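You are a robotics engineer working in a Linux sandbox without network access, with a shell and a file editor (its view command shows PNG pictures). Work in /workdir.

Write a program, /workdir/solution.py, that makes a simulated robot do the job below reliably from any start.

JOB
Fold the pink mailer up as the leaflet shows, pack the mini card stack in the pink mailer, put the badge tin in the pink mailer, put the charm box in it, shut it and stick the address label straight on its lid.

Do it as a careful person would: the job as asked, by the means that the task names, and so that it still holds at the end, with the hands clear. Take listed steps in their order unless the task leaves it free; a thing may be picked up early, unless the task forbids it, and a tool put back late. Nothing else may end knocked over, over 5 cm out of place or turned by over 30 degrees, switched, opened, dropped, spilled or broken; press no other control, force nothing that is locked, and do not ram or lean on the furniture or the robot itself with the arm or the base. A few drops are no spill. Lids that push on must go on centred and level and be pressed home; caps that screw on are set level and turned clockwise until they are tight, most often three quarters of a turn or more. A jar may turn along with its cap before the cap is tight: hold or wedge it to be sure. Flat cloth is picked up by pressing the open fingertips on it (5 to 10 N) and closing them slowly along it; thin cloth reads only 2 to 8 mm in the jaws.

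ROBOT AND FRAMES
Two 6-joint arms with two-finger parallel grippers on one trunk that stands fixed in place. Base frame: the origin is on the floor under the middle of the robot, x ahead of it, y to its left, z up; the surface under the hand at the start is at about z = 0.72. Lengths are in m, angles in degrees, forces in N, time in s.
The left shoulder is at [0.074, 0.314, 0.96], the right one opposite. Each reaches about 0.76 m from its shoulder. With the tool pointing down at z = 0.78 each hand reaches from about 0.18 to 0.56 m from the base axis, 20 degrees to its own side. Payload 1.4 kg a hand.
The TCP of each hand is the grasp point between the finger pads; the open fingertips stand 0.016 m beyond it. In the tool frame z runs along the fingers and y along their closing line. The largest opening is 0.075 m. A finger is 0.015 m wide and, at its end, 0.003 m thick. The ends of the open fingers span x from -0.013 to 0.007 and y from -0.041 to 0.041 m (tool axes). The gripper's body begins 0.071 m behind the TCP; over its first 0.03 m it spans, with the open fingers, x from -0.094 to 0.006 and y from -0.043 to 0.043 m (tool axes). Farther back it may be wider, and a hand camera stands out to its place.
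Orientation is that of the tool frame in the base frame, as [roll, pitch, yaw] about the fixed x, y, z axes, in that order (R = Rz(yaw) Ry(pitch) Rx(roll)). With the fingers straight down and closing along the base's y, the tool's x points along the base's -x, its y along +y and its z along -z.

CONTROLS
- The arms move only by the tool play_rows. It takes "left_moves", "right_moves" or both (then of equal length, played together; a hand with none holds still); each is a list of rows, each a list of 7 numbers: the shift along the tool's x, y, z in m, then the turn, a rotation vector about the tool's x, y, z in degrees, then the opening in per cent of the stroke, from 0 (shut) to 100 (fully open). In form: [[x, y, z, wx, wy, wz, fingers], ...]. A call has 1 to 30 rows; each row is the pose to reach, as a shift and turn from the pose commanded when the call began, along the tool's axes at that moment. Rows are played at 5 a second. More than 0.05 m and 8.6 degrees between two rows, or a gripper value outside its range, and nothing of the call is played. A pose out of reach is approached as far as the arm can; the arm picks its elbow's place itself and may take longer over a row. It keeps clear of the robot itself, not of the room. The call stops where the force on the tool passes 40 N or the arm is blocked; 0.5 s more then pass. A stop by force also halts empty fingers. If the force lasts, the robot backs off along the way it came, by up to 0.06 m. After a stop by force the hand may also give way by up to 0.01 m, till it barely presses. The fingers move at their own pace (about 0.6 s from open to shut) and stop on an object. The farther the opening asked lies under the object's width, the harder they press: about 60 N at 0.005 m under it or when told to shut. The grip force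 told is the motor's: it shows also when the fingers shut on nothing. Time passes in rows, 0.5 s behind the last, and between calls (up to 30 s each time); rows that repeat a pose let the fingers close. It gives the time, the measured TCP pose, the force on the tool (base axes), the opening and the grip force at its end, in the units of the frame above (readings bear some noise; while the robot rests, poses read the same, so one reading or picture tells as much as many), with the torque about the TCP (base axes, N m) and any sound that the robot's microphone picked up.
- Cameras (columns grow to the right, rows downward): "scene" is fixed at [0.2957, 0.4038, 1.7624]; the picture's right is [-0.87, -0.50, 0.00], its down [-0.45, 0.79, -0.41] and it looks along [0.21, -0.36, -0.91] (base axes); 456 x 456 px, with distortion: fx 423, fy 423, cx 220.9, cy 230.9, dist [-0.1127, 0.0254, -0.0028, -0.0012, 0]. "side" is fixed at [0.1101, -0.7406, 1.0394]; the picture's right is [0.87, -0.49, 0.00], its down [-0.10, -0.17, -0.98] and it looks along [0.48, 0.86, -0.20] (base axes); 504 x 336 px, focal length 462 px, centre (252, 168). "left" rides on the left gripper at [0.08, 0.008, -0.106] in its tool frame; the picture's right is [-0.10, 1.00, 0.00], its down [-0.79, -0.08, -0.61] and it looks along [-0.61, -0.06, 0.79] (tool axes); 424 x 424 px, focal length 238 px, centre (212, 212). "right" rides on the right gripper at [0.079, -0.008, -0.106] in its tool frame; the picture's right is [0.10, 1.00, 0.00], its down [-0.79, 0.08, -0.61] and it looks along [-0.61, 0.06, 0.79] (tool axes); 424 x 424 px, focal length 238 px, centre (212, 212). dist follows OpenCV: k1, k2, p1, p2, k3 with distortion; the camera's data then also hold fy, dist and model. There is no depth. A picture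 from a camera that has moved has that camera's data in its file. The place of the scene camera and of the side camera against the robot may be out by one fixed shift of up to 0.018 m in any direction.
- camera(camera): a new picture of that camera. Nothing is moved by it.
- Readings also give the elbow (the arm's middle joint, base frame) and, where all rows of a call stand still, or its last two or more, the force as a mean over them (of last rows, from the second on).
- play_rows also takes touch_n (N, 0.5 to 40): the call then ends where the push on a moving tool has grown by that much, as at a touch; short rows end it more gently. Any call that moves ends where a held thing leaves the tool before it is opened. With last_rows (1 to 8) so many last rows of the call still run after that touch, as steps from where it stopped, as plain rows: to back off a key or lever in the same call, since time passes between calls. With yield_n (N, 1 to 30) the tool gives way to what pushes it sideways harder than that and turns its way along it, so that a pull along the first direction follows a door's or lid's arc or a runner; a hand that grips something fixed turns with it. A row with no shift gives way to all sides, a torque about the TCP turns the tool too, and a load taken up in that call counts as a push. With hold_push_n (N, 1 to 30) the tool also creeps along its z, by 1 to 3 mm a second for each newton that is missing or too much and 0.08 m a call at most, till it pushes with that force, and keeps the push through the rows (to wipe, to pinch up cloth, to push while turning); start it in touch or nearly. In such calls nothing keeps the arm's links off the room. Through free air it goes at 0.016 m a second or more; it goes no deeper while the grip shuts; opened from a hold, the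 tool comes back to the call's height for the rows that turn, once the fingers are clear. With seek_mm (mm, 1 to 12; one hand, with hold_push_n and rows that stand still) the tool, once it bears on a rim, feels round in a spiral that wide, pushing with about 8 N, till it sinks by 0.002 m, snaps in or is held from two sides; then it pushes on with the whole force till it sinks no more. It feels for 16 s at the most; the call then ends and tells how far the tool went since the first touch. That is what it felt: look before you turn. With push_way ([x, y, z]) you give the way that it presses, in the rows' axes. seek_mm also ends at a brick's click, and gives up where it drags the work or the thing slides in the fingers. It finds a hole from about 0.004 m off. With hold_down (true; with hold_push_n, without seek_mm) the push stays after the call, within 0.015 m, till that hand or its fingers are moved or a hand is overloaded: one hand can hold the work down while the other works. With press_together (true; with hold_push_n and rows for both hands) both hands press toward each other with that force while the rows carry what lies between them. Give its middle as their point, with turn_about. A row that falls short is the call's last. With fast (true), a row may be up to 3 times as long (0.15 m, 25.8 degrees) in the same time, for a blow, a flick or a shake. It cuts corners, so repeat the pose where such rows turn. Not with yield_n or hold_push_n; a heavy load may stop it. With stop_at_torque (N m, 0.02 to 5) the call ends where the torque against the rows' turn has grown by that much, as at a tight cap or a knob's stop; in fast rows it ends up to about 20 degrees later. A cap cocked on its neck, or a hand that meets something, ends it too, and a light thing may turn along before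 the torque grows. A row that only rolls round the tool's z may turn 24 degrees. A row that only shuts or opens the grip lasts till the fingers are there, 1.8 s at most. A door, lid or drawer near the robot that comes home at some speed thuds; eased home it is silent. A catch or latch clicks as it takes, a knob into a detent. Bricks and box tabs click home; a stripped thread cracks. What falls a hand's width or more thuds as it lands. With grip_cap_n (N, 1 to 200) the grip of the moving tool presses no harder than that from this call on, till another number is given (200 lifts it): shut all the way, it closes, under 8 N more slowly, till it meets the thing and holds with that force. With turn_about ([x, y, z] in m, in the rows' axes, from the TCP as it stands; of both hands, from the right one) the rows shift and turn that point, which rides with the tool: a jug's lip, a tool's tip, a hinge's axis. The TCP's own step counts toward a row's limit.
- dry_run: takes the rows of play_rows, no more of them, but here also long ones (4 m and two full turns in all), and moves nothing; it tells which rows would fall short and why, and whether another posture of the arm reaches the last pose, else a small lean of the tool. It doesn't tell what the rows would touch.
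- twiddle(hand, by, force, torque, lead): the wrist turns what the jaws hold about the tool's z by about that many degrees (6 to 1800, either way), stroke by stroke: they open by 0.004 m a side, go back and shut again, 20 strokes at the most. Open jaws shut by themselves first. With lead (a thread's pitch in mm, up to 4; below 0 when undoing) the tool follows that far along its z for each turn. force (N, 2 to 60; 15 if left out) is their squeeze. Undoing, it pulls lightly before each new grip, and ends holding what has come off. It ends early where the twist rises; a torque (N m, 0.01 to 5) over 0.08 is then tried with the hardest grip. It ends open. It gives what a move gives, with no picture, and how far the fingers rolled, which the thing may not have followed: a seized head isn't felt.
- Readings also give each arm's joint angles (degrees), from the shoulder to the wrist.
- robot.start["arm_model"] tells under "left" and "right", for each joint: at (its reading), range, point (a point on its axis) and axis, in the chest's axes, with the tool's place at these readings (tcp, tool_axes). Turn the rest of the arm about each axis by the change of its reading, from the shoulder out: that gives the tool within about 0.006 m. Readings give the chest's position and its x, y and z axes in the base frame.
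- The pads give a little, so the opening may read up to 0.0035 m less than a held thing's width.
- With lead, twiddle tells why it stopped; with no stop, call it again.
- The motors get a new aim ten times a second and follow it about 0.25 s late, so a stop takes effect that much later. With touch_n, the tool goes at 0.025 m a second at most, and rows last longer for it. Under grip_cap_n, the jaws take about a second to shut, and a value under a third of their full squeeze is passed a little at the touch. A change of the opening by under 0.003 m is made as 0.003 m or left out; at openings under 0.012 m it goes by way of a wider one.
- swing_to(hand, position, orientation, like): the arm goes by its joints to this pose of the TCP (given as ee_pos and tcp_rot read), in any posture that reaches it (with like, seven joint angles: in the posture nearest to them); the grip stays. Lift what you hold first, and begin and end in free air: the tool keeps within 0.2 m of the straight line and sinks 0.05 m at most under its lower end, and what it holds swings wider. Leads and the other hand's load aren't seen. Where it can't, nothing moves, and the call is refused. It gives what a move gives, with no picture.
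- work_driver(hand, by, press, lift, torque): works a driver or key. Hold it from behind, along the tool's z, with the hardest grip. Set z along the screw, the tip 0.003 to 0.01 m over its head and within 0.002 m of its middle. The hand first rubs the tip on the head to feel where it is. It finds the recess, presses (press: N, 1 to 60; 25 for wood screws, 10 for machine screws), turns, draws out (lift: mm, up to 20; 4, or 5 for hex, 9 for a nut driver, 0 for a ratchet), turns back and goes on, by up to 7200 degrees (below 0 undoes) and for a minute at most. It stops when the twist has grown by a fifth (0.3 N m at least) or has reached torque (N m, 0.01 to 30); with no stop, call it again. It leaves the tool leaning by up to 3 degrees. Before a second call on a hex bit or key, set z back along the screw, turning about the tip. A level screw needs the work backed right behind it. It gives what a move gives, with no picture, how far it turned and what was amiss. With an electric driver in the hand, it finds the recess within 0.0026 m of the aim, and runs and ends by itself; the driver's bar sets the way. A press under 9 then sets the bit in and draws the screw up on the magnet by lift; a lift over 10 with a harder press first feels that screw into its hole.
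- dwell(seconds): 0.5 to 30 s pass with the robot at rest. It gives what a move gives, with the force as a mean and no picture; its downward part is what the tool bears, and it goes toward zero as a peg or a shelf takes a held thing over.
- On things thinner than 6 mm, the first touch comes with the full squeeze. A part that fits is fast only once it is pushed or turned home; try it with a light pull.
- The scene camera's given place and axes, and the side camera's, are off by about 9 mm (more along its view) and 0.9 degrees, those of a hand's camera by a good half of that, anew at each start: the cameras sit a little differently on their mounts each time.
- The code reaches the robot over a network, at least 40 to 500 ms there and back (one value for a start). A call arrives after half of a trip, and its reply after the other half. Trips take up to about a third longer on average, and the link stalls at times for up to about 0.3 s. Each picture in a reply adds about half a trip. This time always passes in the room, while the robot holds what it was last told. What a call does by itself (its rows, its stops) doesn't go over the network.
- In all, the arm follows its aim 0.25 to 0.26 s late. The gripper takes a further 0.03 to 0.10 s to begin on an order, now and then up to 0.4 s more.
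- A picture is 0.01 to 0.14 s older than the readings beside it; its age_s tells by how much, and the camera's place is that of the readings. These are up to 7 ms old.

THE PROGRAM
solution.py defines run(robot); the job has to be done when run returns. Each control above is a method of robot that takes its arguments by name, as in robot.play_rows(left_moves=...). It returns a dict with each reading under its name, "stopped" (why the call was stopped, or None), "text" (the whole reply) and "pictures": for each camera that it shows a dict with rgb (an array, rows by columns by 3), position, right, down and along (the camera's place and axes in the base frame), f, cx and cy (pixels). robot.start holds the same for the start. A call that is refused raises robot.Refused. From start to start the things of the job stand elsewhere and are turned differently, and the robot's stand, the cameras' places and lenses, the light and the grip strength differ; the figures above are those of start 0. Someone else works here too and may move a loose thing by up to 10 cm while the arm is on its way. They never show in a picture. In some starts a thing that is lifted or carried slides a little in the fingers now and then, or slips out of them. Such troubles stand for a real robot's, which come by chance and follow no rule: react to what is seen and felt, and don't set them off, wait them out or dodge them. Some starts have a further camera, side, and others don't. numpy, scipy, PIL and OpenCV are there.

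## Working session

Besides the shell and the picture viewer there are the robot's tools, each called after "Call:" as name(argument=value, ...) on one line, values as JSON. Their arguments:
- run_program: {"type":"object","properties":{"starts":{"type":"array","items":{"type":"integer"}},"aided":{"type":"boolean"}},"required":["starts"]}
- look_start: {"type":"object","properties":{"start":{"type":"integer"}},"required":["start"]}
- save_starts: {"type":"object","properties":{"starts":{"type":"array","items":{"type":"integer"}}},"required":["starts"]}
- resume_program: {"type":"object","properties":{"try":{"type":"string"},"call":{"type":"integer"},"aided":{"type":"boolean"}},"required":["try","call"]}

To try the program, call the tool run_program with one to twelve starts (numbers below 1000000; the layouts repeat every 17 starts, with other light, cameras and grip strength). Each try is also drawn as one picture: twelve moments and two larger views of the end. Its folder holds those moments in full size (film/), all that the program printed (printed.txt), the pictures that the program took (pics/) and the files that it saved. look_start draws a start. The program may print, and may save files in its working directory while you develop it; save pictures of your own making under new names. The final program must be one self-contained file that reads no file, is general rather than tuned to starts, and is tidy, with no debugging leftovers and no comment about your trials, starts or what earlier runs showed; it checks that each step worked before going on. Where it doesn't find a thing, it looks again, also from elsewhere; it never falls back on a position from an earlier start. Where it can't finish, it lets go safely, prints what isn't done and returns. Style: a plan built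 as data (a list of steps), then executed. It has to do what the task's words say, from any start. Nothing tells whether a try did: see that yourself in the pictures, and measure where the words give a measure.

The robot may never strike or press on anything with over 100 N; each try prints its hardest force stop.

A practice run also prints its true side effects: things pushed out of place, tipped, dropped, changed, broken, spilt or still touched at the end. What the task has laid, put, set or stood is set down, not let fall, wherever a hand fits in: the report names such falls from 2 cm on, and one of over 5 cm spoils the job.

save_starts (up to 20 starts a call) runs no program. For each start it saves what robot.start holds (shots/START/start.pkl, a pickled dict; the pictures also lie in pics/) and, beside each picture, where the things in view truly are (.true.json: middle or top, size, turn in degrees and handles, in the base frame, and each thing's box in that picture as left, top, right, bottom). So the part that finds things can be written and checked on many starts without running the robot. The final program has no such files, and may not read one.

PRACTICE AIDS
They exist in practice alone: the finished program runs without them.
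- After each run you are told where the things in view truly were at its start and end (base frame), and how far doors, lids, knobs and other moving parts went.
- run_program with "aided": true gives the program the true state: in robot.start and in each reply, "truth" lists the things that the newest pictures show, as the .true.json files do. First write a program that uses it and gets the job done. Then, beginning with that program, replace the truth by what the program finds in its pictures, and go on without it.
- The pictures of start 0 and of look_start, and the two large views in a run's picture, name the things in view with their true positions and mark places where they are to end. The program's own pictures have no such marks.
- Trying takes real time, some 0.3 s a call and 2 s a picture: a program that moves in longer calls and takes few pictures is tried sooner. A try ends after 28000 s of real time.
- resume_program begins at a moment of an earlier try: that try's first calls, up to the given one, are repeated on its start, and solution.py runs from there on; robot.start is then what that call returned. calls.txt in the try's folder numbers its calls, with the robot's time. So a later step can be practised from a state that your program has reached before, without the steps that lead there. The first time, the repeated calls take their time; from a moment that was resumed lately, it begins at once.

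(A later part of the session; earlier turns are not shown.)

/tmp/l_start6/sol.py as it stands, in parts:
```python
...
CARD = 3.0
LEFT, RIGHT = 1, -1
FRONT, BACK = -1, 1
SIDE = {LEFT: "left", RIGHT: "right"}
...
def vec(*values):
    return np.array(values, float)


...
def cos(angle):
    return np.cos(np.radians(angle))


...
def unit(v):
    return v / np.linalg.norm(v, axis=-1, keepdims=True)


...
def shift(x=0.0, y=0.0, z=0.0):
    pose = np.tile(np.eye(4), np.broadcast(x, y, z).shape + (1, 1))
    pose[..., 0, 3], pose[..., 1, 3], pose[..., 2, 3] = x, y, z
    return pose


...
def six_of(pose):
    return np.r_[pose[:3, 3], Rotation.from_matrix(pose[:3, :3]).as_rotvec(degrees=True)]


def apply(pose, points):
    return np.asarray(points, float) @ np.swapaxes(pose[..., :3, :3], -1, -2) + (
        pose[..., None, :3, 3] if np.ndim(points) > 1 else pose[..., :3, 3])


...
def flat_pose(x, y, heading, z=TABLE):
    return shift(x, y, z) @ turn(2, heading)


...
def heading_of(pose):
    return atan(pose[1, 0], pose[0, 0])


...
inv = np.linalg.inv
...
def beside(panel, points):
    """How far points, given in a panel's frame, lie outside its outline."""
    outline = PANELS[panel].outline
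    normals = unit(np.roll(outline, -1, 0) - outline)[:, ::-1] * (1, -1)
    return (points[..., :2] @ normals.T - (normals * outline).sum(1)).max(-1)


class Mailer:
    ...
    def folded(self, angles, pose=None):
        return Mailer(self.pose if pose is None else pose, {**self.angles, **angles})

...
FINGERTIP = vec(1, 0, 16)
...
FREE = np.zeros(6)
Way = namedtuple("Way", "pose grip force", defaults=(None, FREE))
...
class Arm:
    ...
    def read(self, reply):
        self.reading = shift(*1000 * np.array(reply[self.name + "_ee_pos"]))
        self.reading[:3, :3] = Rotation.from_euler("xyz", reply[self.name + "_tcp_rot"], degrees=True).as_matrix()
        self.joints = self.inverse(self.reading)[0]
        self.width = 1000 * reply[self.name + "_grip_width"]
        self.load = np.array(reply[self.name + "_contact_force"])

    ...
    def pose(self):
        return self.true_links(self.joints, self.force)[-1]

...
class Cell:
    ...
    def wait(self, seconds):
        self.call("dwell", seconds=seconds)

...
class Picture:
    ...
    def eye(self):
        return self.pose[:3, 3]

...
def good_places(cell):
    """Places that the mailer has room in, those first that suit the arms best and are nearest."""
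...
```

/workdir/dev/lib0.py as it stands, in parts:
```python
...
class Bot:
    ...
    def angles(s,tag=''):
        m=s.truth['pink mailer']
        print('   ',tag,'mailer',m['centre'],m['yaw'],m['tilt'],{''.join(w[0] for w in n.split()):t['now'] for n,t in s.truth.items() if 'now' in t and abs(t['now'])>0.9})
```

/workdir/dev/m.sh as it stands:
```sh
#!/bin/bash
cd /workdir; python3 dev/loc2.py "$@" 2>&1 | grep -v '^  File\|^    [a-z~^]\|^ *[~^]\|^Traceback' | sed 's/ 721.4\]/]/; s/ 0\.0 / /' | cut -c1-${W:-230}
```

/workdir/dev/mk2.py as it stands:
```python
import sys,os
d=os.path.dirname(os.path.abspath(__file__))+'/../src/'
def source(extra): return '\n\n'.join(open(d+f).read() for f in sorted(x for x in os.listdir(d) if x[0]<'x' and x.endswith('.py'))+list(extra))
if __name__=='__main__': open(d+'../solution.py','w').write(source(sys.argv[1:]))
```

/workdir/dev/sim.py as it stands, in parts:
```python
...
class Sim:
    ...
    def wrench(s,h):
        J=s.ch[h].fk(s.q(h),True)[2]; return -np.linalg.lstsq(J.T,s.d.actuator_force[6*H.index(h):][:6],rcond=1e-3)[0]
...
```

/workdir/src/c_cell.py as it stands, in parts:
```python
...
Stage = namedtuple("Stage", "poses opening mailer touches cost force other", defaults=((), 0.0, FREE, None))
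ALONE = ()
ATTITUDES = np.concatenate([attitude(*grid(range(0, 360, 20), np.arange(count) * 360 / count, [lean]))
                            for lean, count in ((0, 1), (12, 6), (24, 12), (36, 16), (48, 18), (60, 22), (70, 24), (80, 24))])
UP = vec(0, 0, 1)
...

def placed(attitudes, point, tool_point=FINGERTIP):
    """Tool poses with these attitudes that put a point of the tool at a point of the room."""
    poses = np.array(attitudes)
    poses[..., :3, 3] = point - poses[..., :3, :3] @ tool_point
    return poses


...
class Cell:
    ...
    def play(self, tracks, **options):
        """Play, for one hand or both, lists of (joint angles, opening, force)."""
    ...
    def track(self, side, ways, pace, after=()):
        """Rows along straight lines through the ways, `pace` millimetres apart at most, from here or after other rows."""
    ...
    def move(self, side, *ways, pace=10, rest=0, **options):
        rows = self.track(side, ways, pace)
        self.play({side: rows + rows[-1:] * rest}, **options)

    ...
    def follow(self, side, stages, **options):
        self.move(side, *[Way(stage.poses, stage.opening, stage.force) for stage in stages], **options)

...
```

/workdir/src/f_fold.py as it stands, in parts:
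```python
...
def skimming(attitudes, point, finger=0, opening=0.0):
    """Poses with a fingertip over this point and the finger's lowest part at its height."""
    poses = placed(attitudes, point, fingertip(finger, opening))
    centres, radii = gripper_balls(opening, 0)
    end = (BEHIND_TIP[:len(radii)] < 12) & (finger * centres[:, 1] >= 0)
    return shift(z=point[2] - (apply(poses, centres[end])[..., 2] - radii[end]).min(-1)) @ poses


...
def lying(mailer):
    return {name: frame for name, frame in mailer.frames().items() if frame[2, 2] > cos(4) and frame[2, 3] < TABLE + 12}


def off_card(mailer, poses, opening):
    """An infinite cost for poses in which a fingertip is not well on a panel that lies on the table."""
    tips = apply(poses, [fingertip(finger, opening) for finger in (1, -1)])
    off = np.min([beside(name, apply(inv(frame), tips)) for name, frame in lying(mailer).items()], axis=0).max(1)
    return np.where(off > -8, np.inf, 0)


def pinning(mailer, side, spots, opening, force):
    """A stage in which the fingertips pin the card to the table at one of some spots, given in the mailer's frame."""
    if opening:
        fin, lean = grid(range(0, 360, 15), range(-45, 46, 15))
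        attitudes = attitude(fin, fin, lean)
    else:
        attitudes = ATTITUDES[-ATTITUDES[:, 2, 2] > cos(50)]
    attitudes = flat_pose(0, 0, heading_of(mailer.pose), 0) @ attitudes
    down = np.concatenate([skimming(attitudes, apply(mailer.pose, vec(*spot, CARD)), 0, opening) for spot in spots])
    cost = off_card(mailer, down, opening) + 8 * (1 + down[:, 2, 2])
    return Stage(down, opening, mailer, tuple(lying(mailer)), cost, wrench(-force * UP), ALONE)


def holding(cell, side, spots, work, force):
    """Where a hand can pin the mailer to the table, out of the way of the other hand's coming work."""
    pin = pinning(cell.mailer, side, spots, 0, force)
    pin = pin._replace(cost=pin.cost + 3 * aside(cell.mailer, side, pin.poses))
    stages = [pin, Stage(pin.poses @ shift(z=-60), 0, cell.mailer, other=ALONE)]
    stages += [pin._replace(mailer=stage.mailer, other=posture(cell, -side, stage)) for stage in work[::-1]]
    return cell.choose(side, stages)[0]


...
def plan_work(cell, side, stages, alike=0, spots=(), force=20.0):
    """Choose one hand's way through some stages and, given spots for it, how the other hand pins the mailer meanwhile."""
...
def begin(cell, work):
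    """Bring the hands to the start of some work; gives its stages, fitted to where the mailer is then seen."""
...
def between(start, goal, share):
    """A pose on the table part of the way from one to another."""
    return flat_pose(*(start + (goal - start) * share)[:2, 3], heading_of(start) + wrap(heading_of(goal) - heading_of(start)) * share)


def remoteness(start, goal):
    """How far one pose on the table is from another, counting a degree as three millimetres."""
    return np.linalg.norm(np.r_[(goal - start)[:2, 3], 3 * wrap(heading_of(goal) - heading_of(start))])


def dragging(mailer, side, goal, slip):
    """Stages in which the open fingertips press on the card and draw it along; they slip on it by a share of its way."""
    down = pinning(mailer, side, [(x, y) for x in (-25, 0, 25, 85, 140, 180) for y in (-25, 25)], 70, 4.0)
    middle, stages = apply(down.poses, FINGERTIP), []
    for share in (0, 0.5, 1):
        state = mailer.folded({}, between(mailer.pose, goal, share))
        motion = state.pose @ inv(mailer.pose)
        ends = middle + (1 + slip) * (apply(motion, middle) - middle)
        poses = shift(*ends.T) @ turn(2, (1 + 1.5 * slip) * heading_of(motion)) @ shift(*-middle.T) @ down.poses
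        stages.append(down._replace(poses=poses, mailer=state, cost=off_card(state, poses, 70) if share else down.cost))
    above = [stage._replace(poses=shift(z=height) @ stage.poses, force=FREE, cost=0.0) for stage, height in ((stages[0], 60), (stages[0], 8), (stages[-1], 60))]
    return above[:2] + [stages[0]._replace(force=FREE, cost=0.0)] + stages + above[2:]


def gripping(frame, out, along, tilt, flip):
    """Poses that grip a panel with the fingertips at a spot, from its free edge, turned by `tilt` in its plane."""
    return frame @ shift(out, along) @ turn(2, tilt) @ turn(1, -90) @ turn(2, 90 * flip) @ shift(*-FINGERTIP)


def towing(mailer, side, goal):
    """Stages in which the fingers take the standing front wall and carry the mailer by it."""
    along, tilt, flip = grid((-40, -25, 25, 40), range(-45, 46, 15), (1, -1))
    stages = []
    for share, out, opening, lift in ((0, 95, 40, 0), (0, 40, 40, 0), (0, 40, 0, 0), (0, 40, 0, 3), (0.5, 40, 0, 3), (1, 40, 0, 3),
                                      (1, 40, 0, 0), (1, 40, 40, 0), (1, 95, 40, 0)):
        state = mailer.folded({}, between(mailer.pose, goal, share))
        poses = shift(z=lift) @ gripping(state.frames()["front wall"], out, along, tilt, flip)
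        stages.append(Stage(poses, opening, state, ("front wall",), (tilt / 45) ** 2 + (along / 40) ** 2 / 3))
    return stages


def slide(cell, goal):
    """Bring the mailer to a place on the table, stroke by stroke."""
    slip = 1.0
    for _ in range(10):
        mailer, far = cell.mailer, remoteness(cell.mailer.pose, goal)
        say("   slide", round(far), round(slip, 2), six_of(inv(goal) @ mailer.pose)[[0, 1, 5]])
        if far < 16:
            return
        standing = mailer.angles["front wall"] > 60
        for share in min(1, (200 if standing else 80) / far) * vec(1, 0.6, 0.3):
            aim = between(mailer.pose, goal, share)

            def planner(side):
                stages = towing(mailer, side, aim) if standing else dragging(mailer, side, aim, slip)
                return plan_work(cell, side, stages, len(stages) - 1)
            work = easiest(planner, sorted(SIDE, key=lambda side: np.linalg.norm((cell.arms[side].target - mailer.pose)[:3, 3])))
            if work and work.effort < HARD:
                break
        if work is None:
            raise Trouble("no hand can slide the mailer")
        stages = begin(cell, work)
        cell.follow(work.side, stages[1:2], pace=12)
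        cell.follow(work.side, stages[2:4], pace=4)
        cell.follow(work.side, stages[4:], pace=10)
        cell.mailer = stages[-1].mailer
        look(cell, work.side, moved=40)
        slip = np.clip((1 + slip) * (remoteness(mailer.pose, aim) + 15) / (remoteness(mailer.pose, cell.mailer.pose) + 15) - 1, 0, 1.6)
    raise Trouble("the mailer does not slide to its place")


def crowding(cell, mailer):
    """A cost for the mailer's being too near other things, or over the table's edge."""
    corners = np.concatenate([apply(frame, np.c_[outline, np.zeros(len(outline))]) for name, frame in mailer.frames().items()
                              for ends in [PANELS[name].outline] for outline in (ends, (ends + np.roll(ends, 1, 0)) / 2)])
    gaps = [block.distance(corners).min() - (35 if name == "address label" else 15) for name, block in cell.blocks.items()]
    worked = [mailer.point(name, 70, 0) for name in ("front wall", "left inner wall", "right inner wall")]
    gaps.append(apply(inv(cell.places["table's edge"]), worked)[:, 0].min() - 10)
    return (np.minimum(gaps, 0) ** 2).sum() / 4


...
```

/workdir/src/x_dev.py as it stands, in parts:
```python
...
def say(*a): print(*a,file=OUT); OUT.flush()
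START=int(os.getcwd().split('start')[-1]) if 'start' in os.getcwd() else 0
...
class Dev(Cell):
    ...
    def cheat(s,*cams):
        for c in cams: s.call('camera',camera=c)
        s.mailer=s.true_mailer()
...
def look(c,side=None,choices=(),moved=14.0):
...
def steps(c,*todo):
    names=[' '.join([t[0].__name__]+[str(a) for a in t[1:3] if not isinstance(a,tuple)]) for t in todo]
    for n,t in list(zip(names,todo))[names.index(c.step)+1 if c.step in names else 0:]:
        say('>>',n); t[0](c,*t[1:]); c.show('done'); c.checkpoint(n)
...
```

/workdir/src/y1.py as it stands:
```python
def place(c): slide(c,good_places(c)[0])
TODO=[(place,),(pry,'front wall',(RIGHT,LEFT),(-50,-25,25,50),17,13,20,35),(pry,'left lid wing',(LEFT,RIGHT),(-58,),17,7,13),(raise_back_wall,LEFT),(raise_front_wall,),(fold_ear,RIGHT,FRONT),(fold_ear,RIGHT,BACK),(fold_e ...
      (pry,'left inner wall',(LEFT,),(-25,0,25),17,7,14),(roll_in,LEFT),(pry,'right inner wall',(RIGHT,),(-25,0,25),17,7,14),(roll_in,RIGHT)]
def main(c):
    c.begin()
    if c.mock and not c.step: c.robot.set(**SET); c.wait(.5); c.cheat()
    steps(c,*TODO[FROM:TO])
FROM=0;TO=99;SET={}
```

View /workdir/start0/pics/000_scene.png

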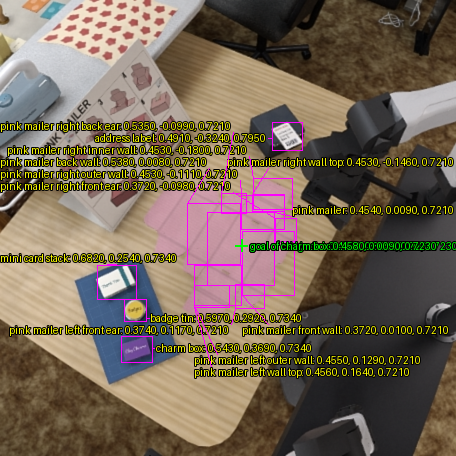

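```bash
cd /workdir && python3 - <<'E'
import re
s=open('src/f_fold.py').read()
a=s.index('def dragging('); b=s.index('def gripping(')
s=s[:a]+'''def drawn(mailer, spot, goal):
    """How near to a goal one pull at a spot brings the flat mailer; off its middle, a pull also turns it."""
    lever = np.subtract(spot, (53, 0))
    spin = vec(-lever[1], lever[0]) / (lever @ lever + 21000)
    rates = np.vstack([np.eye(2) + np.outer((spot[1], -spot[0]), spin), 3 * np.degrees(spin)])
    wanted = inv(mailer.pose) @ goal
    pull = np.linalg.lstsq(rates, np.r_[wanted[:2, 3], 3 * heading_of(wanted)], rcond=None)[0]
    return mailer.pose @ flat_pose(*rates @ pull * (1, 1, 1 / 3) * min(1, 70 / np.linalg.norm(pull)), z=0)


def dragging(mailer, side, spot, goal):
    """Stages in which the shut fingertips press on the card and draw it along; they slip on it by most of its way."""
    pull = apply(inv(mailer.pose) @ goal, vec(*spot, 0)) - vec(*spot, 0)
    down = pinning(mailer, side, [spot - 0.4 * pull[:2]], 0, 4.0)
    way, stages = mailer.pose[:3, :3] @ (1.8 * pull + 6 * unit(pull)), []
    for share in (0, 0.5, 1):
        state, poses = mailer.folded({}, between(mailer.pose, goal, share)), shift(*share * way) @ down.poses
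        stages.append(down._replace(poses=poses, mailer=state, cost=3 * down.cost + off_card(state, poses, 0)))
    above = [stage._replace(poses=shift(z=height) @ stage.poses, force=FREE, cost=0.0)
             for stage, height in ((stages[0], 60), (stages[0], 8), (stages[0], 0), (stages[-1], 60))]
    return above[:3] + stages + above[3:]


'''+s[b:]
a=s.index('def slide('); b=s.index('def crowding(')
s=s[:a]+'''def next_stroke(cell, goal):
    """The work that brings the mailer nearest to a goal in one go; None if there is none that brings it much nearer."""
    mailer, far = cell.mailer, remoteness(cell.mailer.pose, goal)
    if mailer.angles["front wall"] > 60:
        strokes = [(None, between(mailer.pose, goal, share * min(1, 200 / far))) for share in (1, 0.6, 0.3)]
    else:
        spots = [(0, 0), (83, 0), (165, 0), (235, 0)] + [(0, side * y) for side in SIDE for y in (60, 120, 180)]
        strokes = [(spot, between(mailer.pose, drawn(mailer, spot, goal), share)) for spot in spots for share in (1, 0.6)]
    crowded = crowding(cell, mailer)
    left = [remoteness(aim, goal) + max(crowding(cell, mailer.folded({}, aim)) - crowded - 25, 0) / 4 for _, aim in strokes]
    best, least = None, far - 8
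    for remains, (spot, aim) in sorted(zip(left, strokes), key=lambda pair: pair[0]):
        for side in SIDE if remains < least else ():
            with suppress(Trouble):
                stages = dragging(mailer, side, spot, aim) if spot else towing(mailer, side, aim)
                work = plan_work(cell, side, stages, len(stages) - 1)
                cost = remains + work.effort / 3 + np.linalg.norm((cell.arms[side].target - work.stages[0].poses)[:3, 3]) / 100
                best, least = (work, cost) if cost < least else (best, least)
    return best


def slide(cell, goal):
    """Bring the mailer as near to a place on the table as the hands can, stroke by stroke."""
    for _ in range(10):
        say("   slide", round(remoteness(cell.mailer.pose, goal)), six_of(inv(goal) @ cell.mailer.pose)[[0, 1, 5]])
        work = remoteness(cell.mailer.pose, goal) > 20 and next_stroke(cell, goal)
        if not work:
            return
        stages = begin(cell, work)
        rows = cell.track(work.side, ways_of(stages[1:2]), 12)
        rows += cell.track(work.side, ways_of(stages[2:4]), 4, rows)
        rows += cell.track(work.side, ways_of(stages[4:]), 10, rows)
        cell.play({work.side: rows})
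        cell.mailer = stages[-1].mailer
        look(cell, work.side, moved=40)


'''+s[b:]
a=s.index('def pinning('); b=s.index('def holding(')
s=s[:a]+'''def pinning(mailer, spots, force):
    """A stage in which the shut fingers pin the card to the table at one of some spots, given in the mailer's frame."""
    attitudes = flat_pose(0, 0, heading_of(mailer.pose), 0) @ ATTITUDES[-ATTITUDES[:, 2, 2] > cos(50)]
    down = np.concatenate([skimming(attitudes, apply(mailer.pose, vec(*spot, CARD))) for spot in spots])
    return Stage(down, 0, mailer, tuple(lying(mailer)), off_card(mailer, down) + 8 * (1 + down[:, 2, 2]), wrench(-force * UP), ALONE)


'''+s[b:]
a=s.index('def off_card('); b=s.index('def pinning(')
s=s[:a]+'''def off_card(mailer, poses):
    """An infinite cost for poses in which the fingertips are not well on a panel that lies on the table."""
    off = np.min([beside(name, apply(inv(frame) @ poses, FINGERTIP)) for name, frame in lying(mailer).items()], axis=0)
    return np.where(off > -6, np.inf, 0)


'''+s[b:]
s=s.replace('pinning(mailer, side, [spot - 0.4 * pull[:2]], 0, 4.0)','pinning(mailer, [spot - 0.4 * pull[:2]], 4.0)').replace('off_card(state, poses, 0)','off_card(state, poses)').replace('pinning(cell.mailer, side, spots, 0, force)','pinning(cell.mailer, spots, force)')
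s=s.replace('def dragging(mailer, side, spot, goal)','def dragging(mailer, spot, goal)').replace('dragging(mailer, side, spot, aim) if spot else towing(mailer, side, aim)','dragging(mailer, spot, aim) if spot else towing(mailer, aim)').replace('def towing(mailer, side, goal)','def towing(mailer, goal)')
s=s.replace("cost=3 * down.cost + off_card(state, poses)))","cost=3 * down.cost + (off_card(state, poses) if share == 1 else 0)))")
open('src/f_fold.py','w').write(s)
s=open('src/c_cell.py').read()
s=s.replace('''        self.move(side, *[Way(stage.poses, stage.opening, stage.force) for stage in stages], **options)''','''        self.move(side, *ways_of(stages), **options)''')
s=s.replace('''def placed(''','''def ways_of(stages):
    return [Way(stage.poses, stage.opening, stage.force) for stage in stages]


def placed(''')
open('src/c_cell.py','w').write(s)
E
for s in 6 5; do dev/m.sh $s x_dev.py y1.py film=0 "G={'FROM':0,'TO':1,'VERBOSE':0}" mu_table=.8 | grep -v "NO WAY" | head -30; done
```

```text
>> place
   slide 101 [  8.9  84.8 -18. ]
   slide 72 [  2.4  52.7 -16.1]
   slide 48 [ -1.6  22.4 -14.2]
   slide 30 [ 7.6 -1.4 -9.8]
   slide 21 [ 2.1 18.8 -3.2]
   slide 15 [ 0.1 13.3 -2.5]
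#13 t46 done | [382.8 -36.9 721.5] 7.5 
near {'d': 0.042, 'who': ('left_cap7', 'beam'), 'call': 9} hits []
>> place
   slide 100 [ 35.7 -71.7  20. ]
   slide 78 [ 23.1 -55.3  16.5]
   slide 61 [ 13.5 -42.2  14.1]
   slide 46 [  5.5 -30.   11.6]
   slide 37 [  0.5 -22.8   9.8]
   slide 24 [  7.3 -10.9   6.7]
   slide 19 [ 3.5 -7.8  5.5]
#15 t54 done | [390.4 -96.6 721.5] 20.5 
near {'d': 0.04, 'who': ('right_rail', 'beam'), 'call': 13} hits []
```

```bash
cd /workdir && cat > src/y1.py <<'E'
def place(c): slide(c,good_places(c)[0])
TODO=[(place,),(pry,'front wall',(RIGHT,LEFT),(-50,-25,25,50),17,13,20,35),(pry,'left lid wing',(LEFT,RIGHT),(-58,),17,7,13),(raise_back_wall,LEFT),(raise_front_wall,),(fold_ear,RIGHT,FRONT),(fold_ear,RIGHT,BACK),(fold_ear,LEFT,FRONT),(fold_ear,LEFT,BACK),
      (pry,'left inner wall',(LEFT,),(-25,0,25),17,7,14),(roll_in,LEFT),(pry,'right inner wall',(RIGHT,),(-25,0,25),17,7,14),(roll_in,RIGHT)]
def main(c):
    c.begin()
    if c.mock and not c.step: c.robot.set(**SET); c.wait(.5); c.cheat()
    todo=TODO[FROM:TO]
    if 17<=START<34: todo=TODO[:1]+TODO[9:]
    if 34<=START<51: todo=[TODO[i] for i in (0,1,4,5,7)]
    steps(c,*todo)
FROM=0;TO=99;SET={}
E
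python3 dev/mk2.py x_dev.py y1.py; timeout 500 dev/m.sh 23 x_dev.py y1.py film=0 "G={'VERBOSE':0}" mu_table=.8 | grep -v "level" | head -40
```

```text
>> place
   slide 101 [  8.9  84.8 -18. ]
   NO WAY left [379.  35.  -8.]
   NO WAY right [379.  35.  -8.]
   NO WAY left [379.  35.  -8.]
   NO WAY right [379.  35.  -8.]
   NO WAY left [379.  35.  -8.]
   NO WAY right [379.  35.  -8.]
   slide 72 [  2.4  52.7 -16.1]
   NO WAY left [378.   2.  -6.]
   NO WAY right [378.   2.  -6.]
   NO WAY left [378.   2.  -6.]
   NO WAY right [378.   2.  -6.]
   NO WAY left [378.   2.  -6.]
   NO WAY right [378.   2.  -6.]
   NO WAY left [378.   2.  -6.]
   NO WAY right [378.   2.  -6.]
   slide 48 [ -1.6  22.4 -14.2]
   slide 30 [ 7.6 -1.4 -9.8]
   slide 21 [ 2.1 18.8 -3.2]
   slide 15 [ 0.1 13.3 -2.5]
#13 t46 done | [382.8 -36.9 721.5] 7.5 
>> pry left inner wall
#34 t73 done | [383.7 -43. ] 7.2 liw=24
>> roll_in 1
   SOUND #50 a click
#53 t107 done | [383.8 -43. ] 7.2 low=90 lwt=90 liw=90
>> pry right inner wall
#75 t138 done | [384.  -33.5] 6.6 low=90 lwt=90 liw=90 riw=22
>> roll_in -1
   SOUND #91 a click
#94 t176 done | [384.2 -33.3] 6.7 low=90 lwt=90 liw=90 row=91 rwt=90 riw=90
near {'d': 0.018, 'who': ('left_rail', 'right_rail'), 'call': 92} hits []
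```

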